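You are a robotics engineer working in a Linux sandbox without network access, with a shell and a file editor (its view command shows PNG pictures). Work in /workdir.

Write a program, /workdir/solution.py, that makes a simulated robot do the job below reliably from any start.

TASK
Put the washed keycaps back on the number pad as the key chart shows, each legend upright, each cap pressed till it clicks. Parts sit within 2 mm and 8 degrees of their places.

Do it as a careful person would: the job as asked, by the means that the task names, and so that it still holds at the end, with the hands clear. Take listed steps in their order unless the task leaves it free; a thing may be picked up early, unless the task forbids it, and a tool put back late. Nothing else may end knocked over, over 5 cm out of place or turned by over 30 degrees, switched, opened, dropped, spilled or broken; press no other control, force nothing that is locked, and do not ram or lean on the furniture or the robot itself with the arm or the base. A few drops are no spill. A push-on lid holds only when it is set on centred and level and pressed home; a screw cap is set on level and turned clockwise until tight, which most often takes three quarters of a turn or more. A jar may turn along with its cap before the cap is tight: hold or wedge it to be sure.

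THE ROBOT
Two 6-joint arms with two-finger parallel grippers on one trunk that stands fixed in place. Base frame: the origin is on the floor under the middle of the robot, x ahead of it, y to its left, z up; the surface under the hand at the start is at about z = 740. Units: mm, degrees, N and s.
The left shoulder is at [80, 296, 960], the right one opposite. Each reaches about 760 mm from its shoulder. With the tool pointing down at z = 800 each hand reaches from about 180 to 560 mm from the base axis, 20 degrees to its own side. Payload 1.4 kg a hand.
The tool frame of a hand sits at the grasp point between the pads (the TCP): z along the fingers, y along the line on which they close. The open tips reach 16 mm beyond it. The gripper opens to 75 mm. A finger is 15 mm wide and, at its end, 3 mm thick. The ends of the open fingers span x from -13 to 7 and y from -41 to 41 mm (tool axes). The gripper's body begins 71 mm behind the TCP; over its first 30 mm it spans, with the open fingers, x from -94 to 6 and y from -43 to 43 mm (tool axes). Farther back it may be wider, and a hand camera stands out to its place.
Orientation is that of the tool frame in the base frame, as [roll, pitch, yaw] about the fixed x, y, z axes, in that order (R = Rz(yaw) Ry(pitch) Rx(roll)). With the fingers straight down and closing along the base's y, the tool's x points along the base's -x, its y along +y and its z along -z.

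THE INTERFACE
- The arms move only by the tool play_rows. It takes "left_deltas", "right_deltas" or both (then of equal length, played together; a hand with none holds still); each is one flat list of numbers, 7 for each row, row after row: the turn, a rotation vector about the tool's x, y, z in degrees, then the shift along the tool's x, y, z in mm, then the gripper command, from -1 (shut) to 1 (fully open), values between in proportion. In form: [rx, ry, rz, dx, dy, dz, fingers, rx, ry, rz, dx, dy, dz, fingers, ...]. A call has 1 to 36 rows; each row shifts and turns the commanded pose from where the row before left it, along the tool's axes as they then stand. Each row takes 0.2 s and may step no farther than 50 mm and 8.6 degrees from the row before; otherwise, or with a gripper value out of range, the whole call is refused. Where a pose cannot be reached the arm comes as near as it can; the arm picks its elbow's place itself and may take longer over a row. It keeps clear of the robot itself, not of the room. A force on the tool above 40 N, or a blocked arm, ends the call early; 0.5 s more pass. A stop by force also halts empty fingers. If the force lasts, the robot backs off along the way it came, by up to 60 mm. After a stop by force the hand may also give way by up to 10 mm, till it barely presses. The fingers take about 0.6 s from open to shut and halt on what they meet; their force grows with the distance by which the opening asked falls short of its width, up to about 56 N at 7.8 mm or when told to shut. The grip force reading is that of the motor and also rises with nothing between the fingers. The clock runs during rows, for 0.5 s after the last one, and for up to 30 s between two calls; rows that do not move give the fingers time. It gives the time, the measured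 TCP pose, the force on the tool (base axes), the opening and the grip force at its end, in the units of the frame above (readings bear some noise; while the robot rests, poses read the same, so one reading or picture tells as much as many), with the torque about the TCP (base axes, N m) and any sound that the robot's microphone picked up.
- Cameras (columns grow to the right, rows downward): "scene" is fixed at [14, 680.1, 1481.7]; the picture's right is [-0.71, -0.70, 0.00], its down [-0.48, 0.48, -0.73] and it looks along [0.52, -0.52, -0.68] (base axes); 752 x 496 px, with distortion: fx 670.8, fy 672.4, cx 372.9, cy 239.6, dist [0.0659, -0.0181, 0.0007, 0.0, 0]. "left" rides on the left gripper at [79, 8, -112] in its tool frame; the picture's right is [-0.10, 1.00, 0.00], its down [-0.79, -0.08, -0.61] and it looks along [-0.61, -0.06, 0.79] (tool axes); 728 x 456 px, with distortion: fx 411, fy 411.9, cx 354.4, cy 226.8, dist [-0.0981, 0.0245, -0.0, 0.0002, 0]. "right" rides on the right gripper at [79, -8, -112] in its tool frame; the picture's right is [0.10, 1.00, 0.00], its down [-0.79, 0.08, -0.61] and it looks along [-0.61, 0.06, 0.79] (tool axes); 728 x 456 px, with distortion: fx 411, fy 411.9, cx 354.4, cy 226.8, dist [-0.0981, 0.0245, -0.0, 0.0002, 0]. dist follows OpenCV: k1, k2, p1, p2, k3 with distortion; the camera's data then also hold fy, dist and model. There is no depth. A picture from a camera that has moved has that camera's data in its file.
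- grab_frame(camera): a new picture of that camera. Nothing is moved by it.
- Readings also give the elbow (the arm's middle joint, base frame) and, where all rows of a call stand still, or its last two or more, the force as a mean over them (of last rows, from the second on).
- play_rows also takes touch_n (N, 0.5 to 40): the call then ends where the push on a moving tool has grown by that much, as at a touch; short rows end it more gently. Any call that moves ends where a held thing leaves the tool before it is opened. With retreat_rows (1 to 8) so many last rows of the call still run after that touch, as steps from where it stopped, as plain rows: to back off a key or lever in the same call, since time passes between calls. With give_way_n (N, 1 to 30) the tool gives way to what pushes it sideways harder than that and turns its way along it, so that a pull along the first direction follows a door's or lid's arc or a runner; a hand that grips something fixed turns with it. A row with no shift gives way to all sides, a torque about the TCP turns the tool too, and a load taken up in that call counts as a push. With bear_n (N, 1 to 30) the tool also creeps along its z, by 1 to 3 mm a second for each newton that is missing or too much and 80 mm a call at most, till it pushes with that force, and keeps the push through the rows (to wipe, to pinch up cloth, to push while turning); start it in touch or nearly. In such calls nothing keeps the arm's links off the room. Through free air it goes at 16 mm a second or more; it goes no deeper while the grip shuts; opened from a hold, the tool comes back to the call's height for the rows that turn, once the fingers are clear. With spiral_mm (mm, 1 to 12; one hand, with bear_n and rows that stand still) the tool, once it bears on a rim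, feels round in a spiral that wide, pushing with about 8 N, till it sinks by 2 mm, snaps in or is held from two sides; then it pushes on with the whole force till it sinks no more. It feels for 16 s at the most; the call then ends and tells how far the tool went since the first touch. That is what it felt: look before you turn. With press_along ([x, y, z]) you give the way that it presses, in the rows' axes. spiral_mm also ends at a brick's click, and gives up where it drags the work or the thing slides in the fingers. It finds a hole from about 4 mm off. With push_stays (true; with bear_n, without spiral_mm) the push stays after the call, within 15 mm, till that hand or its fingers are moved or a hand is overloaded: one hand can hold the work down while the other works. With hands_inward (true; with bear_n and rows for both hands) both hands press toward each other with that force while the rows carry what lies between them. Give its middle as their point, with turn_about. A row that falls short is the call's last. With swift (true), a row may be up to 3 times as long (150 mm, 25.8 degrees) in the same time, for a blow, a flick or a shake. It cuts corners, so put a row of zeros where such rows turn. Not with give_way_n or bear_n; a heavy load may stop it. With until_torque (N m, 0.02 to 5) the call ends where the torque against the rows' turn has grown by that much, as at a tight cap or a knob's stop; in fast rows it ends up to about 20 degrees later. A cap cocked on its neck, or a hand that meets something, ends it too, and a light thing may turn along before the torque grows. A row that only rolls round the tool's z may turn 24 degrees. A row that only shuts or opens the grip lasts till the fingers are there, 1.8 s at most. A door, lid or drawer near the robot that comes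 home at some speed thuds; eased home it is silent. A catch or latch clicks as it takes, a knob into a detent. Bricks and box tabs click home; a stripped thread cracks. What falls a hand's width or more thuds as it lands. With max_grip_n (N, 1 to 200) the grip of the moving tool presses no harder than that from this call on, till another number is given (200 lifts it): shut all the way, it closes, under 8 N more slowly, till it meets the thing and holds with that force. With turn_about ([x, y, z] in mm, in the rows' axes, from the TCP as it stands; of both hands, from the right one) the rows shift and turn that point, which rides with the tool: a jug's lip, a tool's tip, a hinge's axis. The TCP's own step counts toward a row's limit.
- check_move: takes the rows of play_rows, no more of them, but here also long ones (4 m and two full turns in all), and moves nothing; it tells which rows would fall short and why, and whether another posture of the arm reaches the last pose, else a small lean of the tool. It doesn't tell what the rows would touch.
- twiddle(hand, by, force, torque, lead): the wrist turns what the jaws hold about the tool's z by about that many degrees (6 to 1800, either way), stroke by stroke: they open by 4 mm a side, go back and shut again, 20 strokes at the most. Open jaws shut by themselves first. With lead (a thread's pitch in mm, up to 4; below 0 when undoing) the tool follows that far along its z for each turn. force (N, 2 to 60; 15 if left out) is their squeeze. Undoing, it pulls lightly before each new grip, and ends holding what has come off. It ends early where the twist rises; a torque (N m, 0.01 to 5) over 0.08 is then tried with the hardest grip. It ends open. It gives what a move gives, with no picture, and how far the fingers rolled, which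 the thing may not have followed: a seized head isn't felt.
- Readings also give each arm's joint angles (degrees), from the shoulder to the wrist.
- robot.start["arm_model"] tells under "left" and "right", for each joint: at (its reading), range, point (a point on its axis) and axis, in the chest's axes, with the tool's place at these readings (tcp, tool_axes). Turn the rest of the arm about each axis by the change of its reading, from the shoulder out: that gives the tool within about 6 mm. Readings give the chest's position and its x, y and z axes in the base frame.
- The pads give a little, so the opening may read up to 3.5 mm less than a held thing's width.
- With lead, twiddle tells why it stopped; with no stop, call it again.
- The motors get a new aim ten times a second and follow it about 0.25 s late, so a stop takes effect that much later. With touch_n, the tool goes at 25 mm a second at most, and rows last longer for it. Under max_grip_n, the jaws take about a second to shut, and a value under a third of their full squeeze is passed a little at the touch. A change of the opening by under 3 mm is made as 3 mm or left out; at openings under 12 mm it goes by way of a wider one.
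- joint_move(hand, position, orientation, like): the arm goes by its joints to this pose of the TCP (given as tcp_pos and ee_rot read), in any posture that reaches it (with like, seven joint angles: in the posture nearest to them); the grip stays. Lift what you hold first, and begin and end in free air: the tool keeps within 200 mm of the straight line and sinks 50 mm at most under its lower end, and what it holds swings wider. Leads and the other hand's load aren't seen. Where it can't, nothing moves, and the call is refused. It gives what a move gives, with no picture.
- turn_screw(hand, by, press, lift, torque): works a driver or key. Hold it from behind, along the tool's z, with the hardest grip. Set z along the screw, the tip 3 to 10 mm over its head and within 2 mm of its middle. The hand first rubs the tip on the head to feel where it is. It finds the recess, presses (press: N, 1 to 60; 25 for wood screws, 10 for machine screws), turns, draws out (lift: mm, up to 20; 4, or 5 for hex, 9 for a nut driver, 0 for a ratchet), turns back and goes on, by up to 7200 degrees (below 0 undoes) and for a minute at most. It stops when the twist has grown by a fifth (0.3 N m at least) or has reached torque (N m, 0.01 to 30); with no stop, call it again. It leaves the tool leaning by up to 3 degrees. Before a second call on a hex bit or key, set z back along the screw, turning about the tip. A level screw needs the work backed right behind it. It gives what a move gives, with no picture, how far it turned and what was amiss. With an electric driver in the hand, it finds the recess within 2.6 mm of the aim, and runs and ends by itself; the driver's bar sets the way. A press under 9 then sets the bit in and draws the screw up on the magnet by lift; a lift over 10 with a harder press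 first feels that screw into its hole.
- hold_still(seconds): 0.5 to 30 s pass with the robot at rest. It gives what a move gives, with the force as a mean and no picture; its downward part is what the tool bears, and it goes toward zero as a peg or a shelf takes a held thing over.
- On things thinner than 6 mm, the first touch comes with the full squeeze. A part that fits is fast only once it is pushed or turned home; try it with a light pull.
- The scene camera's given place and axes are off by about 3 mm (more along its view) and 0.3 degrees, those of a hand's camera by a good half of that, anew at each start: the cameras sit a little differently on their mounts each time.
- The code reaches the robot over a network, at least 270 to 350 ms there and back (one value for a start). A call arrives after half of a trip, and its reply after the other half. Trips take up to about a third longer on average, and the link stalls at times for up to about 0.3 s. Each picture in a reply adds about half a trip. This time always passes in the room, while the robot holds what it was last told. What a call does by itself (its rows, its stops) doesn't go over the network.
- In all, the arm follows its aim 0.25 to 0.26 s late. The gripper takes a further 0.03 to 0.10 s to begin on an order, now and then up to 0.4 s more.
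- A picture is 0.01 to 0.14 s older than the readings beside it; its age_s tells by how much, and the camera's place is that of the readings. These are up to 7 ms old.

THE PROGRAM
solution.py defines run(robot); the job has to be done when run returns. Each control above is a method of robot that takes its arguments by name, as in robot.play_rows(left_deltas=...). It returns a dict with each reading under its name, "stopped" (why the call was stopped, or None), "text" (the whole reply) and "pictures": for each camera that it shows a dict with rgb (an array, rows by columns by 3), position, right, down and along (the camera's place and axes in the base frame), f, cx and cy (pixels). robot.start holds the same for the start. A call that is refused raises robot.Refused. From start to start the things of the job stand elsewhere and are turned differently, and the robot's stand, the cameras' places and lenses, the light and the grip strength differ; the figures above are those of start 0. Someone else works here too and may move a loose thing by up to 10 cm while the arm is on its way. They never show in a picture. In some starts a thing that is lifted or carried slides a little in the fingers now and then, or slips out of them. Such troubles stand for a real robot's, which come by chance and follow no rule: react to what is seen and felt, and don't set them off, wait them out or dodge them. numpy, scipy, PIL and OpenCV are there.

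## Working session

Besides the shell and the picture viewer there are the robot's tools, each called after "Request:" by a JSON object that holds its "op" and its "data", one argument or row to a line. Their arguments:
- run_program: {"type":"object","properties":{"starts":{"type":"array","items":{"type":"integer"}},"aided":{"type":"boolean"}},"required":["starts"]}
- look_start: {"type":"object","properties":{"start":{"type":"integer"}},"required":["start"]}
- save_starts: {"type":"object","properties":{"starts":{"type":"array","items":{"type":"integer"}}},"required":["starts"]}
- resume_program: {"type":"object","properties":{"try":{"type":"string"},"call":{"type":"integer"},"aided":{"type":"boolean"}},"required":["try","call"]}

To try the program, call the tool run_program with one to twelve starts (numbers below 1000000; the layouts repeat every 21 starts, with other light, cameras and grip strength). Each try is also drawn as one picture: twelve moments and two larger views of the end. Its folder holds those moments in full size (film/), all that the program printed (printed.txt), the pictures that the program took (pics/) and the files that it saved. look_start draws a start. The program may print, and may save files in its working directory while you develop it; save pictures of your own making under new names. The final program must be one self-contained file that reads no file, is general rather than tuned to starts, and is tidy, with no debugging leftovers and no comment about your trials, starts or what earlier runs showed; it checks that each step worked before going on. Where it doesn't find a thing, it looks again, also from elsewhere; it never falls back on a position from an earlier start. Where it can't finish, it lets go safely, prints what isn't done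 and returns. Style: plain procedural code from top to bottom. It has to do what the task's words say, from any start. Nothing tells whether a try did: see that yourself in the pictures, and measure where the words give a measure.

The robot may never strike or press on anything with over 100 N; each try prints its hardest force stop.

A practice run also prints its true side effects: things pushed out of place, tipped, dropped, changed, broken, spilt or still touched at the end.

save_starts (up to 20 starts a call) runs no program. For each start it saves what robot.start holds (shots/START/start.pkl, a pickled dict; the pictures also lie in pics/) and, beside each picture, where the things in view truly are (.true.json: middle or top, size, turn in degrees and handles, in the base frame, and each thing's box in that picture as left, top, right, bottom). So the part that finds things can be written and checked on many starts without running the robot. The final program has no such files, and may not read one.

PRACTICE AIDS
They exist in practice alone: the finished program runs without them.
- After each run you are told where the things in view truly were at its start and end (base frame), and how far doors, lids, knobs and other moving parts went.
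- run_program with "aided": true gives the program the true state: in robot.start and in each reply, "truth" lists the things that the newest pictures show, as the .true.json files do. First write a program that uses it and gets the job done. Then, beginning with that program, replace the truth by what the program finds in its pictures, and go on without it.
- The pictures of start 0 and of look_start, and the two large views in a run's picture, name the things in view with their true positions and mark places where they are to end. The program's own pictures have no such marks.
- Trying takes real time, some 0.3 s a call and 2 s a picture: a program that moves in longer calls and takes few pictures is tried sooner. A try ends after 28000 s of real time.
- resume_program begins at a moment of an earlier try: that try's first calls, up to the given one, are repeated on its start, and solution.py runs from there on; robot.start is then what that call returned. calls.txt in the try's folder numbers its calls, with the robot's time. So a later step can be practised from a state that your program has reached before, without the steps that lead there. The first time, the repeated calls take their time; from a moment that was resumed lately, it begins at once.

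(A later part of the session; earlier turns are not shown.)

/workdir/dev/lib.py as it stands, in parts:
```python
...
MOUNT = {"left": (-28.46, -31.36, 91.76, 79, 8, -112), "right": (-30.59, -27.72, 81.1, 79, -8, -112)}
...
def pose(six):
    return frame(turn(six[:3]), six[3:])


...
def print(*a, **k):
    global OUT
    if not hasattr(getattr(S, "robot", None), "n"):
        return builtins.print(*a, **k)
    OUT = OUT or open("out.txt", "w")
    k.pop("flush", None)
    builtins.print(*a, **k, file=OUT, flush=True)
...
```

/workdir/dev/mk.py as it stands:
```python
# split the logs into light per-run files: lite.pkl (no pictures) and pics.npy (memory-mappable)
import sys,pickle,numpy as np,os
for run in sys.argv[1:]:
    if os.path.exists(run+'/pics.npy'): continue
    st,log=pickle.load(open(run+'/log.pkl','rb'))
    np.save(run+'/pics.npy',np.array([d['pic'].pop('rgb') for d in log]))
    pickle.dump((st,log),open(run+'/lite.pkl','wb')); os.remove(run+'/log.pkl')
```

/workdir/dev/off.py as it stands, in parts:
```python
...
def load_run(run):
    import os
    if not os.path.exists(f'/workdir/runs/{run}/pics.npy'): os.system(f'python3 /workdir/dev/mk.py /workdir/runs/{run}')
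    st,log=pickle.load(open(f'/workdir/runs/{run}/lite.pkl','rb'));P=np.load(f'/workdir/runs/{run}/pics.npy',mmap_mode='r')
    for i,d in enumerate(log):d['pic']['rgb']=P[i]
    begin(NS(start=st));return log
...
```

```bash
cd /workdir && for s in 4 14 15; do echo "=== $s"; grep -n -i -B7 -A4 "stopped" runs/035_start$s/out.txt | cut -c1-260; done; for s in 4 7 14 15 17 13 1 2 8 9 12 18; do grep END runs/035_start$s/out.txt; done
```

```text
=== 4
279-CAP Num time 327 [([687.0, 328.0, 746.0], 31.0, 0, [740.0, 752.0])]
280-  hover Num left 0 48 cost 12.3 [693.12 331.22] yaw 35 0 None
281-   #146 t 333 l 19 rows p [695.9, 328.6, 771.5] aim-q [ 0.19 -1.6   1.2   0.01  0.17  0.11] F [14.3, 0.0, -2.6] w 35.8 0.1 
282-      went [-0.39  1.66 -9.86] [-0.19  1.6  -1.2  -0.01 -0.17 -0.11]
283-   LOSE Num 0 [693.12 331.22 740.  ]
284-checkpoint 147 wall 471 cpu 22 {'joint_move': array([6.  , 9.26]), 'play_rows': array([ 90. , 331.8]), 'grab_frame': array([ 51.  , 106.18])}
285-EXPLORE left [553.76 369.39 871.25] worth 453 caps 15
286:   #149 t 339 l 15 rows p [546.9, 363.5, 860.6] aim-q [0. 0. 0. 0. 0. 0.] F [-6.7, -1.9, -1.4] w 74.9 0.1 ['stops so far: 1', 'stopped in row 15 (left hand): the arm was blocked; the commanded pose is now the measured one']
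287-      went [-8.48 -1.34 -2.76] [ 0.02 -1.3   2.77 -0.76  0.09  0.39]
288-   LOSE Enter 0 [668.31 255.64 740.  ]
289-   LOSE None 0 [684.41 139.97 740.  ]
290-EXPLORE left [547.58 300.   871.1 ] worth 271 caps 14
--
295-  hover Num left 0 48 cost 13.2 [697.89 330.69] yaw 30 0 None
296-   #155 t 350 l 14 rows p [700.2, 327.2, 770.7] aim-q [ 0.05 -2.84  3.73 -1.86  0.26  0.16] F [12.2, 0.7, -1.5] w 35.8 0.1 ['stops so far: 1']
297-      went [ -1.08  -0.05 -10.93] [-0.05  2.84 -3.73  1.86 -0.26 -0.16]
298-  hover Num left -28 48 cost 14.1 [716.05 331.28] yaw 35 0 None
299-   #158 t 355 l  9 rows p [713.6, 328.6, 783.1] aim-q [-0.09  0.19  0.6  -1.26 -0.26 -0.24] F [-5.9, 0.6, 1.0] w 41.0 0.1 ['stops so far: 1']
300-      went [-1.52 -0.47  3.24] [ 0.09 -0.19 -0.6   1.26  0.26  0.24]
301-      reach [  0.02   0.15  -1.72   7.39  -0.42 -34.07]
302:   #160 t 358 l  9 rows p [702.8, 328.4, 776.1] aim-q [0. 0. 0. 0. 0. 0.] F [-6.2, 0.0, 3.3] w 41.0 0.1 ['stops so far: 2, the hardest at 40 N', 'stopped in row 3 (left hand): the force on the tool passed its limit at 40 N (the readings are from after the 
303-      miss [ 0.24 -3.51  0.33  2.32  0.88  0.49]
304-      reach [  0.06  -0.29  -0.37   1.44  -0.28 -27.65]
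305-   LOSE Enter 0 [696.2  256.86 740.  ]
306-   LOSE Num 0 [702.93 330.96 740.  ]
=== 14
414-   #210 t 473 l 11 rows p [544.2, 139.0, 784.1] aim-q [ 0.05  1.89  0.12 -1.08 -0.12 -0.03] F [-7.3, 2.8, 5.5] w 14.3 21.6 
415-      pad 0.87 1042 shown 0.9 [-0.05  0.05 -0.01 -0.2   0.06 -0.98]
416-      held (0.90763664, array([0.5, 0. ])) w 14.3
417-  off seat [ 0.03  0.41 -0.05  0.41 -0.11 -2.27] F [-7.3, 2.8, 5.5] [([543.0, 139.0, 768.0], -92.0, 1, [762.0, 775.0])]
418-   #212 t 475 l  5 rows p [541.6, 138.4, 780.7] aim-q [-0.15  6.04  3.32  3.63 -0.65  0.08] F [-6.0, 2.1, 16.5] w 14.3 21.1 ['heard: snap']
419-  clicked at 14
420-   #213 t 477 l  5 rows p [543.6, 137.5, 783.6] aim-q [-0.05  0.22  0.19  0.08 -0.11 -0.07] F [-4.1, 1.0, 1.5] w 14.6 21.0 
421:   #214 t 478 l  1 rows p [543.5, 138.7, 785.0] aim-q [0. 0. 0. 0. 0. 0.] F [-0.3, 0.7, 1.1] w 17.4 0.1 ['stops so far: 1, the hardest at 40 N', 'stopped in row 1 (left hand): the force on the tool passed its limit at 40 N (the readings are from after the 
422-   #215 t 481 l  8 rows p [543.1, 139.0, 811.1] aim-q [ 0.01 -0.48  0.    0.31 -0.01  0.04] F [-0.5, -0.5, -1.5] w 17.4 0.0 ['stops so far: 1, the hardest at 40 N']
423-   #217 t 485 l 11 rows p [501.9, 156.7, 824.0] aim-q [ 0.03 -0.02 -0.53 -0.06 -0.12 -0.15] F [-2.2, 0.6, -0.2] w 74.9 0.1 ['stops so far: 1, the hardest at 40 N']
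424-      went [-2.65  1.39 -2.22] [-0.03  0.02  0.53  0.06  0.12  0.15]
425-      pad 0.88 1007 shown 1.0 [-0.06  0.17 -0.42 -0.17 -0.81  0.62]
=== 15
END 17 [] {'Num': 5}
END 17 [] {'7': 6}
END 17 [] {}
END 17 [] {'/': 10}
END 17 [] {}
END 17 [] {}
END 17 [] {}
END 17 [] {'+': 3}
END 17 [] {'4': 5}
END 17 [] {}
END 17 [] {'+': 3}
END 17 [] {'/': 3}
```

```bash
cd /workdir && sed -n 270,345p runs/035_start4/out.txt | cut -c1-420; ls runs/035_start4 runs/035_start4/film | head -60; cat runs/035_start15/printed.txt | head -30; cat runs/035_start15/calls.txt | head -5
```

```text
  clicked at 14
   #141 t 320 l  5 rows p [567.5, 69.5, 779.4] aim-q [-0.01 -0.36  0.97 -0.1  -0.1  -0.1 ] F [-0.4, -0.5, 1.0] w 13.4 22.2 
   #142 t 322 l  1 rows p [567.3, 69.4, 779.4] aim-q [ 0.04 -0.3   0.87 -0.07  0.14 -0.05] F [1.0, -0.5, 1.3] w 15.7 0.7 
   #143 t 324 l  8 rows p [564.9, 69.0, 804.8] aim-q [-0.09 -0.34 -0.14 -0.07  0.21  0.01] F [0.1, 1.3, -0.7] w 15.4 0.1 
   #144 t 327 l 10 rows p [482.6, 86.8, 820.2] aim-q [-0.04 -0.52  0.6  -0.25 -0.27 -0.37] F [2.6, -1.2, 0.1] w 74.9 0.1 
      went [ 0.95 -0.33 -1.47] [ 0.04  0.52 -0.6   0.25  0.27  0.37]
      pad 0.82 752 shown 1.0 [-0.08 -0.12 -0.43 -0.95 -1.23  0.01]
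  SEATED / True clicked True (0.97645473, array([ 0.25, -0.25])) [([562.0, 59.0, 770.0], 91.0, 0, [764.0, 776.0])]
checkpoint 145 wall 464 cpu 21 {'joint_move': array([6.  , 9.26]), 'play_rows': array([ 89. , 326.7]), 'grab_frame': array([ 50.  , 104.55])}
CAP Num time 327 [([687.0, 328.0, 746.0], 31.0, 0, [740.0, 752.0])]
  hover Num left 0 48 cost 12.3 [693.12 331.22] yaw 35 0 None
   #146 t 333 l 19 rows p [695.9, 328.6, 771.5] aim-q [ 0.19 -1.6   1.2   0.01  0.17  0.11] F [14.3, 0.0, -2.6] w 35.8 0.1 
      went [-0.39  1.66 -9.86] [-0.19  1.6  -1.2  -0.01 -0.17 -0.11]
   LOSE Num 0 [693.12 331.22 740.  ]
checkpoint 147 wall 471 cpu 22 {'joint_move': array([6.  , 9.26]), 'play_rows': array([ 90. , 331.8]), 'grab_frame': array([ 51.  , 106.18])}
EXPLORE left [553.76 369.39 871.25] worth 453 caps 15
   #149 t 339 l 15 rows p [546.9, 363.5, 860.6] aim-q [0. 0. 0. 0. 0. 0.] F [-6.7, -1.9, -1.4] w 74.9 0.1 ['stops so far: 1', 'stopped in row 15 (left hand): the arm was blocked; the commanded pose is now the measured one']
      went [-8.48 -1.34 -2.76] [ 0.02 -1.3   2.77 -0.76  0.09  0.39]
   LOSE Enter 0 [668.31 255.64 740.  ]
   LOSE None 0 [684.41 139.97 740.  ]
EXPLORE left [547.58 300.   871.1 ] worth 271 caps 14
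   #152 t 344 l 13 rows p [556.1, 298.4, 872.7] aim-q [-0.07 -0.7   2.09 -0.3  -0.03 -0.11] F [7.2, 0.6, 1.7] w 74.9 0.1 ['stops so far: 1']
      went [ 5.55 -0.59  3.09] [ 0.07  0.7  -2.09  0.3   0.03  0.11]
   LOSE Enter 0 [666.33 176.06 740.  ]
CAP Num time 344 [([687.0, 328.0, 746.0], 31.0, 0, [740.0, 752.0])]
  hover Num left 0 48 cost 13.2 [697.89 330.69] yaw 30 0 None
   #155 t 350 l 14 rows p [700.2, 327.2, 770.7] aim-q [ 0.05 -2.84  3.73 -1.86  0.26  0.16] F [12.2, 0.7, -1.5] w 35.8 0.1 ['stops so far: 1']
      went [ -1.08  -0.05 -10.93] [-0.05  2.84 -3.73  1.86 -0.26 -0.16]
  hover Num left -28 48 cost 14.1 [716.05 331.28] yaw 35 0 None
   #158 t 355 l  9 rows p [713.6, 328.6, 783.1] aim-q [-0.09  0.19  0.6  -1.26 -0.26 -0.24] F [-5.9, 0.6, 1.0] w 41.0 0.1 ['stops so far: 1']
      went [-1.52 -0.47  3.24] [ 0.09 -0.19 -0.6   1.26  0.26  0.24]
      reach [  0.02   0.15  -1.72   7.39  -0.42 -34.07]
   #160 t 358 l  9 rows p [702.8, 328.4, 776.1] aim-q [0. 0. 0. 0. 0. 0.] F [-6.2, 0.0, 3.3] w 41.0 0.1 ['stops so far: 2, the hardest at 40 N', 'stopped in row 3 (left hand): the force on the tool passed its limit at 40 N (the readings are from after the stop); the commanded pose is now the measured one']
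      miss [ 0.24 -3.51  0.33  2.32  0.88  0.49]
      reach [  0.06  -0.29  -0.37   1.44  -0.28 -27.65]
   LOSE Enter 0 [696.2  256.86 740.  ]
   LOSE Num 0 [702.93 330.96 740.  ]
   #162 t 361 l  8 rows p [687.9, 327.0, 768.3] aim-q [-0.07 -1.25 -2.63  0.39  0.01 -0.01] F [-6.7, -0.2, -0.4] w 41.0 0.0 ['stops so far: 2, the hardest at 40 N']
checkpoint 162 wall 508 cpu 24 {'joint_move': array([10. , 15.1]), 'play_rows': array([ 96.  , 350.39]), 'grab_frame': array([ 56. , 116.9])}
EXPLORE left [558.61 300.   871.25] worth 544 caps 14
   #164 t 366 l 12 rows p [560.8, 299.2, 862.5] aim-q [ 0.05  0.16 -0.38  0.51  0.02 -0.08] F [0.5, 0.4, 0.2] w 74.9 0.0 ['stops so far: 2, the hardest at 40 N']
      went [ 0.47  0.28 -0.24] [-0.05 -0.16  0.38 -0.51 -0.02  0.08]
CAP Num time 366 [([687.0, 328.0, 746.0], 31.0, 0, [740.0, 752.0])]
  hover Num left 0 45 cost 10.9 [686.38 330.13] yaw 30 0 None
   #166 t 370 l 14 rows p [686.9, 324.8, 773.8] aim-q [-0.1  -1.08  0.83 -0.63  0.14 -0.04] F [11.4, 0.0, -0.3] w 34.9 0.0 ['stops so far: 2, the hardest at 40 N']
      went [-2.31 -1.5  -7.55] [ 0.1   1.08 -0.83  0.63 -0.14  0.04]
   LOSE Enter 0 [669.11 256.98 740.  ]
   LOSE Num 0 [686.38 330.13 740.  ]
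checkpoint 167 wall 519 cpu 24 {'joint_move': array([11.  , 16.17]), 'play_rows': array([ 98.  , 357.09]), 'grab_frame': array([ 58.  , 119.84])}
EXPLORE left [558.61 300.   871.25] worth 558 caps 14
   #168 t 374 l 14 rows p [552.3, 299.1, 854.7] aim-q [-0.01  0.07 -1.8   0.22 -0.18 -0.25] F [-4.8, -0.5, -1.8] w 74.9 0.0 ['stops so far: 2, the hardest at 40 N']
      went [-8.05  0.23 -8.42] [ 0.01 -0.07  1.8  -0.22  0.18  0.25]
  closer look for None 101 [583.32 204.01]
   #171 t 379 l  8 rows p [527.4, 215.1, 817.2] aim-q [-0.33 -0.13 -0.84  0.15  0.09 -0.1 ] F [-6.7, 1.0, -0.8] w 74.9 0.0 ['stops so far: 2, the hardest at 40 N']
      went [-4.7  -2.28 -4.71] [ 0.33  0.13  0.84 -0.15 -0.09  0.1 ]
      pad 0.84 718 shown 0.9 [ 0.01  0.07 -0.12  1.52  2.2  -1.25]
   LOSE None 101 [583.32 204.01 740.  ]
checkpoint 172 wall 531 cpu 25 {'joint_move': array([12.  , 17.37]), 'play_rows': array([100.  , 362.52]), 'grab_frame': array([ 60.  , 123.94])}
CAP Num time 379 [([687.0, 328.0, 746.0], 31.0, 0, [740.0, 752.0])]
  hover Num left 0 48 cost 11.9 [685.43 329.56] yaw 32 0 None
   #173 t 384 l 14 rows p [693.5, 326.7, 787.1] aim-q [ 0.01 -0.07  1.46 -0.46  0.31  0.21] F [7.0, -0.7, 1.2] w 34.9 0.2 ['stops so far: 2, the hardest at 40 N']
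      went [ 4.55 -0.75  7.21] [-0.01  0.07 -1.46  0.46 -0.31 -0.21]
   LOSE None 0 [804.18 337.7  740.  ]
      reach [ -0.17  -0.21  -0.21   0.2    1.4  -34.95]
   #176 t 388 l  9 rows p [696.8, 325.4, 752.3] aim-q [ 0.05  0.01  0.53 -0.01 -0.1   0.04] F [3.9, -0.7, 0.0] w 34.9 0.2 ['stops so far: 2, the hardest at 40 N']
      miss [-0.05 -0.01 -0.53  0.01  0.1  -0.04]
      reach [-0.33 -0.22  0.05  1.54 -0.21 -3.3 ]
   #177 t 390 l  9 rows p [694.0, 324.7, 747.5] aim-q [ 0.02  0.28 -0.89  0.84  0.07  0.17] F [5.8, -0.4, -1.3] w 34.9 0.1 ['stops so far: 2, the hardest at 40 N']
      miss [-0.02 -0.28  0.97 -0.84 -0.07 -0.17]
      reach [-0.29 -0.02  0.18 -0.16  0.21  1.28]
   #178 t 392 l  4 rows p [694.9, 324.7, 748.0] aim-q [-0.01 -0.07  0.16 -0.19  0.05 -0.01] F [6.2, -0.8, -0.8] w 34.9 0.1 ['stops so far: 2, the hardest at 40 N']
      reach [-0.32 -0.09  0.16  0.32 -0.04  0.75]
  at cap [ 2.45 -1.98  1.19] twist 1.5 lift 0.7
   #180 t 395 l  1 rows p [694.8, 324.7, 747.9] aim-q [-0.01 -0.03  0.06 -0.13  0.05 -0.01] F [5.1, -1.6, 0.4] w 14.4 24.0 ['stops so far: 2, the hardest at 40 N']
  GRIP h 7.2 felt 7.9 24.0
      moved? [2.25 0.  ] 0.5114099 None tip [2.85 0.   7.19] felt 7.9
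runs/035_start4:
calls.txt
ck10.pkl
ck120.pkl
ck145.pkl
ck147.pkl
ck162.pkl
ck167.pkl
ck172.pkl
ck188.pkl
ck219.pkl
ck242.pkl
ck261.pkl
ck285.pkl
ck298.pkl
ck318.pkl
ck332.pkl
ck361.pkl
ck376.pkl
ck397.pkl
ck422.pkl
ck447.pkl
ck481.pkl
ck502.pkl
ck531.pkl
ck545.pkl
ck573.pkl
ck597.pkl
ck624.pkl
ck75.pkl
ck90.pkl
film
film.png
log.pkl
out.txt
pics
printed.txt
solution.py

runs/035_start4/film:
00_0s.png
01_50s.png
02_93s.png
03_164s.png
04_239s.png
05_339s.png
06_482s.png
07_674s.png
08_885s.png
09_1097s.png
10_1283s.png
11_1435s.png
1 1.2 s joint_move
2 6.4 s play_rows
3 7.5 s joint_move
4 13.5 s play_rows
5 13.9 s grab_frame
```

```bash
cd /workdir && cat dev/m1.py; grep -n "stops so far" runs/035_start15/out.txt | head -3 | cut -c1-400
```

```text
import sys; sys.path.insert(0,'dev')
from off import *
# m1.py cols scale box run:call[r] ...
cols=int(sys.argv[1]);sc=float(sys.argv[2]);box=[int(v) for v in sys.argv[3].split(',')];ims=[]
for spec in sys.argv[4:]:
    raw=spec.endswith('r');run,call=spec.rstrip('r').split(':');log=load_run(run)
    d=min(log,key=lambda d:abs(d['call']-int(call)-.9))
    p=dict(developed(d['pic']))
    if raw:p.pop('marks',None)
    im=marks(p,sc,box,0.7);cv2.putText(im,spec[4:]+' c%d'%d['call'],(3,14),0,.5,(0,255,0));ims.append(im)
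while len(ims)%cols:ims.append(ims[0]*0)
cv2.imwrite('dev/v.png',vcat([hcat(ims[i:i+cols]) for i in range(0,len(ims),cols)]))
336:   #165 t 400 r 19 rows p [460.7, -2.4, 779.3] aim-q [ 0.18 -0.84 -1.4  -1.83 -0.18  0.01] F [0.0, 1.9, -1.2] w 14.7 8.6 ['stops so far: 1, the hardest at 40 N']
341:   #167 t 404 r 11 rows p [465.3, -0.8, 769.1] aim-q [-0.01  3.05 -1.29 -3.75 -0.61  0.12] F [-5.8, -3.6, 9.3] w 15.0 6.0 ['stops so far: 1, the hardest at 40 N']
342:   #168 t 405 r  3 rows p [465.6, -0.8, 770.5] aim-q [ 0.02  0.14  0.12 -0.25  0.01  0.02] F [0.7, 1.3, 3.0] w 15.0 7.5 ['stops so far: 1, the hardest at 40 N']
```

```bash
cd /workdir && sed -n 300,345p runs/035_start15/out.txt | cut -c1-330; python3 dev/m1.py 3 0.7 0,0,728,456 035_start4:146 035_start4:149 035_start4:152 035_start4:155 035_start4:158 035_start4:160 035_start4:164 035_start4:166 035_start4:173
```

```text
      pad 0.72 202 shown 0.6 [ 0.34  0.04 -0.13 -0.33 -0.91  0.01]
      reach [ -0.     0.1    0.54   0.8    0.17 -55.57]
   #152 t 368 r  8 rows p [458.6, -40.4, 773.6] aim-q [ 0.06  0.16 -0.1  -0.17  0.05  0.11] F [-2.4, -1.6, 0.6] w 35.7 0.2 
      miss [-0.06 -0.16  0.1   0.17 -0.05 -0.11]
      reach [ 0.07  0.4  -0.04 -0.64  0.22 -0.75]
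      pad 0.68 127 shown 0.5 [ 0.08 -0.03 -0.04 -0.18 -1.17 -0.37]
  at cap [-0.89  0.39  1.05] twist 1.6 lift 0.2
      reach [ 0.05  0.4  -0.85 -0.65  0.29 -1.76]
   #154 t 372 r  9 rows p [456.1, -40.9, 769.8] aim-q [ 0.04 -0.21  0.05 -0.77  0.27 -0.03] F [-0.6, -0.1, -0.5] w 35.7 0.0 
      miss [-0.04  0.29 -0.06  0.72 -0.27  0.03]
      reach [ 0.53  0.51 -0.11 -1.71  2.02  4.38]
   #155 t 375 r  9 rows p [460.3, -39.3, 774.2] aim-q [ 0.04  0.1  -0.03 -0.09  0.1  -0.02] F [-0.9, -0.8, -0.1] w 35.7 0.0 
      miss [-0.04 -0.17  0.03 -0.18 -0.1   0.02]
      reach [ 0.22  0.24 -0.09  0.65 -0.58 -2.33]
   #156 t 378 r  9 rows p [459.9, -39.9, 770.6] aim-q [ 0.08 -0.34 -0.01  0.19  0.11 -0.01] F [-0.9, 0.1, -0.1] w 35.7 0.0 
      miss [-0.08  0.35  0.   -0.41 -0.11  0.01]
      reach [ 0.3   0.27 -0.08  0.09 -0.37  3.62]
   #157 t 380 r  9 rows p [459.5, -39.4, 772.2] aim-q [-0.   -0.31  0.09 -0.05  0.12 -0.01] F [-2.2, 0.3, -0.5] w 35.7 0.1 
      miss [ 0.    0.15 -0.1  -0.04 -0.12  0.01]
      reach [ 0.35  0.24 -0.14  0.38  0.01  0.93]
      pad 0.63 114 shown 0.6 [ 0.06  0.3  -0.09  0.46 -2.28  0.34]
  at cap [ 1.22  0.79 -0.64] twist -0.6 lift 0.3
   #159 t 383 r  1 rows p [459.7, -39.4, 772.5] aim-q [ 0.01 -0.23 -0.04  0.15  0.11 -0.07] F [-4.4, 0.2, -0.1] w 14.0 22.8 
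  GRIP h 8.4 felt 9.0 22.8
      moved? [0.75 0.  ] 0.87016064 None tip [1.22 0.   8.36] felt 9.0
      REFIT 1.00 53 turn [-0.34 -0.82 -0.02] tip [ 0.89 -0.    8.64] excess 0.7 [1. 0.] 0.87107694
   #161 t 386 r  8 rows p [457.9, -40.9, 788.7] aim-q [ 0.05 -0.8   0.17 -0.2  -0.05 -0.01] F [2.8, 1.8, -1.4] w 14.7 9.0 
   #162 t 391 r 21 rows p [543.0, 104.3, 830.7] aim-q [ 0.12 -1.62  4.23 -0.7  -0.36  0.34] F [-10.2, -9.7, 4.0] w 14.3 9.1 
      went [7.34 3.34 7.57] [-0.12  1.62 -4.23  0.7   0.36 -0.34]
      pad 0.27 225 shown 0.6 [-1.06 -1.16  0.01  3.45 -8.98  3.59]
      search 0.26 251 [  0.9    0.38   5.46 564.16 130.01 739.71]
      held (0.88859445, array([0.5, 0. ])) w 14.3
   LOSE 0 0 [586.83 -37.89 740.  ]
   LOSE 8 0 [679.42 369.21 740.  ]
   LOSE / 0 [782.14 329.2  740.  ]
  set down 9 right [480.   0.] yaw 0 None
   #165 t 400 r 19 rows p [460.7, -2.4, 779.3] aim-q [ 0.18 -0.84 -1.4  -1.83 -0.18  0.01] F [0.0, 1.9, -1.2] w 14.7 8.6 ['stops so far: 1, the hardest at 40 N']
      went [-12.88 -13.68 -17.32] [-0.18  0.84  1.4   1.83  0.18 -0.01]
      search 0.77 558 [ -0.     0.07  -0.77 522.91  97.78 739.02]
      moved? [0.25 0.  ] 0.8711074 [1. 0.] tip [0.89 0.   8.64] felt 7.8
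      REFIT 0.91 50 turn [-0.14 -2.13 -0.05] tip [ 2.3 -0.   8. ] excess -0.5 [0.75 0.  ] 0.8805574
   #167 t 404 r 11 rows p [465.3, -0.8, 769.1] aim-q [-0.01  3.05 -1.29 -3.75 -0.61  0.12] F [-5.8, -3.6, 9.3] w 15.0 6.0 ['stops so far: 1, the hardest at 40 N']
   #168 t 405 r  3 rows p [465.6, -0.8, 770.5] aim-q [ 0.02  0.14  0.12 -0.25  0.01  0.02] F [0.7, 1.3, 3.0] w 15.0 7.5 ['stops so far: 1, the hardest at 40 N']
   #169 t 407 r  1 rows p [460.1, -5.1, 767.3] aim-q [-0.02  0.19 -0.25 -1.45 -0.04  0.06] F [1.9, 1.3, 1.8] w 36.8 0.0 ['stops so far: 1, the hardest at 40 N']
   #170 t 409 r  8 rows p [450.1, -13.1, 785.3] aim-q [-0.02 -1.03 -0.16 -2.08  0.06  0.01] F [1.2, 1.6, -1.1] w 36.8 0.1 ['stops so far: 1, the hardest at 40 N']
checkpoint 170 wall 567 cpu 27 {'joint_move': array([ 7.  , 15.66]), 'play_rows': array([109. , 413.8]), 'grab_frame': array([ 54.  , 108.17])}
```

View /workdir/dev/v.png

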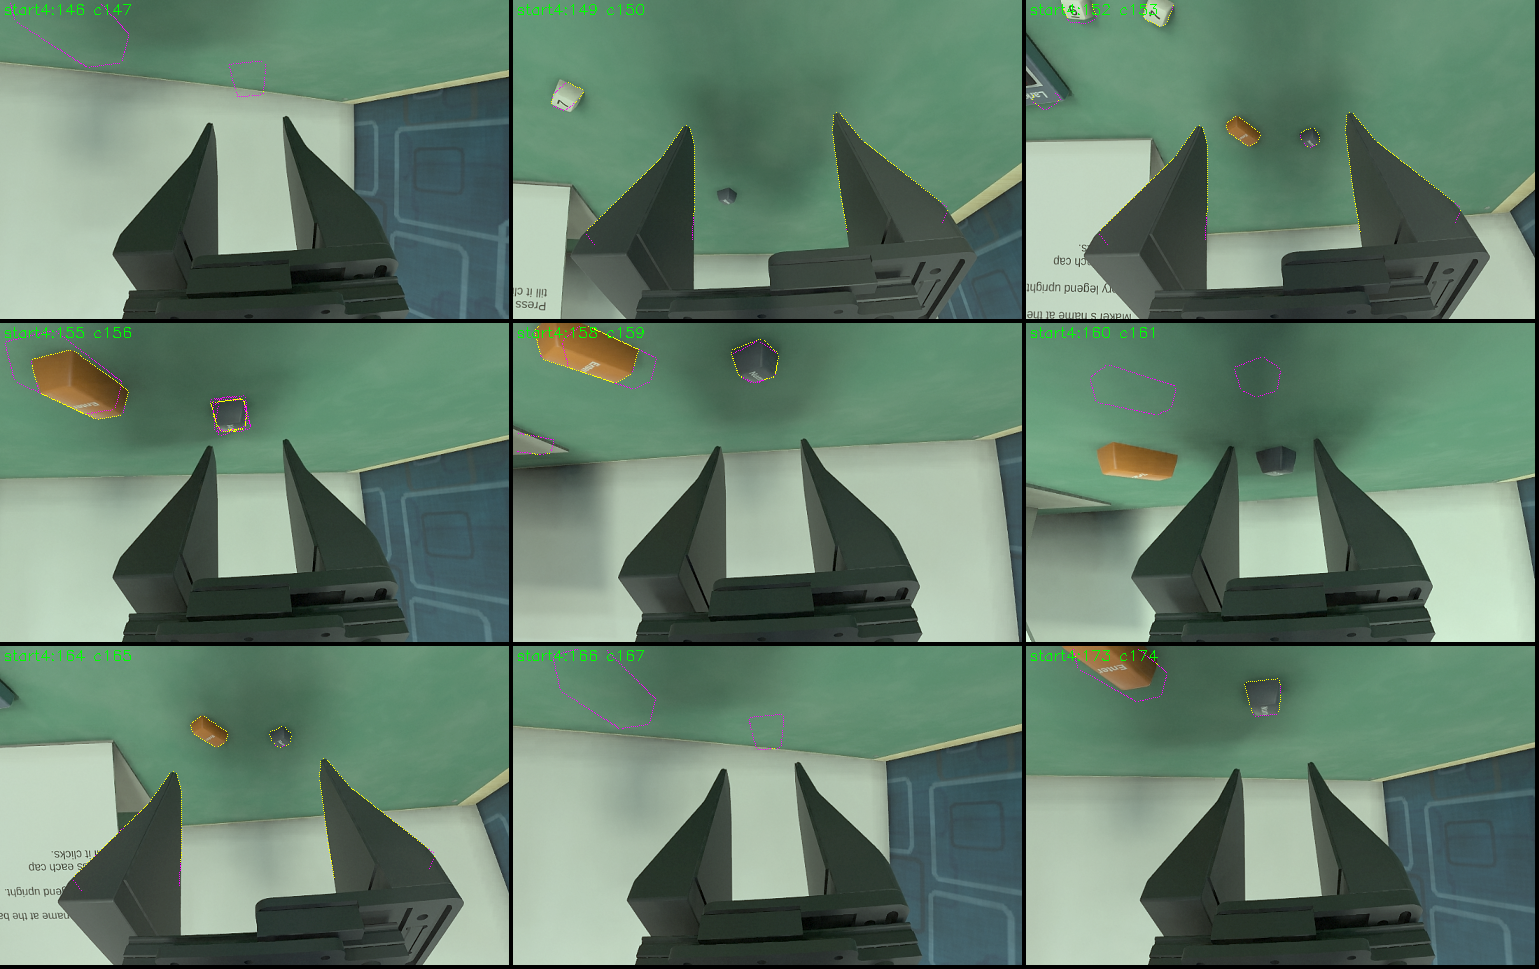

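```bash
cd /workdir && cat dev/off.py | head -40; cat > dev/x1.py <<'E'
import sys; sys.path.insert(0,'dev')
from off import *
for run in sys.argv[1:]:
    log=load_run(run); out=[]; al=[]
    for d in log:
        p=d['pic']; C=d['read']@pose(MOUNT[d['h']])
        dp=np.array(p['position'])-C[:3,3]
        ang=np.degrees(np.arccos(np.clip(np.dot(p['along'],C[:3,2])/norm(p['along']),-1,1)))
        al.append((norm(dp),ang))
        if norm(dp)>1.5: out.append("%d%s:%.1f/%.1f"%(d['call'],d['h'][0],norm(dp),ang))
    al=np.array(al)
    print(run,len(log),np.median(al,0),' '.join(out))
E
python3 dev/x1.py 035_start{4,7,14,15,17,13,1,2,8,9,12,18}
```

```text
import pickle,sys,time,json,numpy as np,cv2
from types import SimpleNamespace as NS
from lib import *
from e0 import hcat,vcat,kname as _k
def kname(n):
    k=_k(n);return {'num':'Num','enter':'Enter'}.get(k,k)
def load_start(s):
    d=pickle.load(open(f'/workdir/shots/{s}/start.pkl','rb'));begin(NS(start=d));S.seated=set();return d
def truth(s):
    th={}
    for c in ['scene','left','right']:
        for t in json.load(open(f'/workdir/shots/{s}/pics/000_{c}.true.json'))['things']:
            if t['name'].endswith('keycap'):th[kname(t['name'])]=t
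    return th
def fl(p):
    p=developed(p);p.pop('marks',None);return p
def marks(p,sc=2,box=None,gamma=1):
    im=cv2.resize((255*np.clip(p['rgb'][:,:,::-1]/255,0,1)**gamma).astype('u1'),None,fx=sc,fy=sc,interpolation=cv2.INTER_CUBIC)
    for u,g in p.get('marks',[]):
        for a,o in zip(((u+.5)*sc-.5).round().astype(int),g):cv2.circle(im,tuple(a),0 if sc<3 else 1,(0,255,255) if o else (255,0,255),-1)
    if box is not None:im=im[int(box[1]*sc):int(box[3]*sc),int(box[0]*sc):int(box[2]*sc)]
    return im
def load_run(run):
    import os
    if not os.path.exists(f'/workdir/runs/{run}/pics.npy'): os.system(f'python3 /workdir/dev/mk.py /workdir/runs/{run}')
    st,log=pickle.load(open(f'/workdir/runs/{run}/lite.pkl','rb'));P=np.load(f'/workdir/runs/{run}/pics.npy',mmap_mode='r')
    for i,d in enumerate(log):d['pic']['rgb']=P[i]
    begin(NS(start=st));return log
def use(d):
    h=d['h'];S.reading=d['r'];S.state=d['state'].copy();S.mount[h]=d['mount'];S.read[h]=d['read'];S.joints[h]=d['q'];S.seated=set(d['seated']);return h,fl(d['pic'])
import lib
def replay(d):
    h=d['h'];S.reading=d['r'];S.opening[h]=d['r'][h+'_width']
    def snap(h,tag=''):
        take_pose(h,d['read'],d['q']);return fl(d['pic'])
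    lib.snapshot=snap;return look(h)
def quiet():lib.print=lambda *a,**k:None
def all_truth(log):
    th={}
    for d in log:
035_start4 204 [0.86 0.06] 10r:1.9/0.1 14r:1.8/0.0 16r:1.7/0.1 23l:2.4/0.5 43r:1.7/0.0 45r:1.6/0.1 47r:1.8/0.0 53r:1.8/0.1 58r:2.0/0.1 60r:2.0/0.0 63r:1.8/0.1 69r:1.6/0.1 75r:1.8/0.0 147l:2.6/0.4 150l:1.6/0.2 153l:2.5/0.6 156l:3.0/0.5 161l:7.0/1.0 167l:3.3/0.6 174l:3.1/0.5 249r:1.6/0.0 252r:1.5/0.0 254r:1.6/0.1 257r:1.6/0.0 406r:1.8/0.1 408r:1.9/0.0 414r:1.8/0.0 416r:1.8/0.1 422r:1.6/0.0 452l:3.3/0.6 472l:1.7/0.1 505r:1.7/0.0 509r:1.6/0.1 511r:1.6/0.1 514r:1.6/0.1 519r:1.7/0.1 523r:1.6/0.1 525r:1.6/0.1 531r:1.5/0.1 533r:2.0/0.1 536r:1.6/0.1 541r:1.6/0.1 627r:1.7/0.0 633r:1.5/0.0 635r:1.5/0.1 640r:1.6/0.0 650r:1.7/0.0 653r:1.5/0.1 662r:1.7/0.0
035_start7 188 [1.02 0.07] 51l:1.7/0.2 159l:1.6/0.1 617l:1.5/0.1
035_start14 186 [1.27 0.06] 47l:1.6/0.0 57l:1.6/0.0 60l:1.7/0.0 103l:1.5/0.1 124l:1.5/0.1 159l:1.5/0.1 162l:1.6/0.0 170l:1.5/0.0 172l:1.6/0.1 187l:1.5/0.1 189l:1.8/0.0 195l:1.6/0.0 211l:1.5/0.1 228l:1.7/0.1 242l:1.8/0.2 245l:1.7/0.0 345l:1.6/0.1 347l:1.5/0.1 376l:1.5/0.0 405l:1.6/0.0 424l:1.6/0.0 434l:1.5/0.1 440l:1.6/0.0 451l:1.5/0.1 465l:1.6/0.1 543l:1.6/0.1 575l:1.6/0.1
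035_start15 212 [0.99 0.08] 151r:1.5/0.1 163r:9.7/1.5 192l:5.0/1.6 195l:7.8/1.6 228l:1.6/0.1 291l:2.3/0.5 439l:2.7/0.6 565l:1.6/0.1
035_start17 204 [1.17 0.05] 90l:1.5/0.0 161l:1.5/0.1 208l:1.6/0.0 214l:1.5/0.1 222l:2.1/0.3 259r:1.6/0.1 266l:1.5/0.0 358l:1.7/0.0 360l:1.7/0.0 367l:1.6/0.0 377l:2.5/0.4 385l:1.6/0.0 389l:1.5/0.0 564l:1.5/0.0 592l:1.5/0.1 594l:1.6/0.1 601l:1.5/0.0 640l:1.5/0.0
035_start13 182 [1.01 0.09] 78l:1.5/0.1 109l:1.7/0.1 235l:1.7/0.1 237l:1.5/0.1 331l:7.6/1.8 356l:2.0/0.4
035_start1 169 [0.81 0.04] 552r:1.5/0.2
035_start2 178 [0.78 0.08] 303r:1.8/0.1
035_start8 198 [0.98 0.05] 379l:1.5/0.1
035_start9 180 [0.96 0.08] 8l:1.5/0.2 283l:1.9/0.2 302l:1.6/0.1 319l:10.6/0.6 337l:2.7/0.2 350l:3.6/0.3 569l:1.8/0.2
035_start12 177 [0.73 0.06] 373r:1.7/0.2
035_start18 193 [0.8 0.1] 133l:2.4/0.1 153l:2.4/0.2 349l:2.3/0.2 480r:1.7/0.2
```

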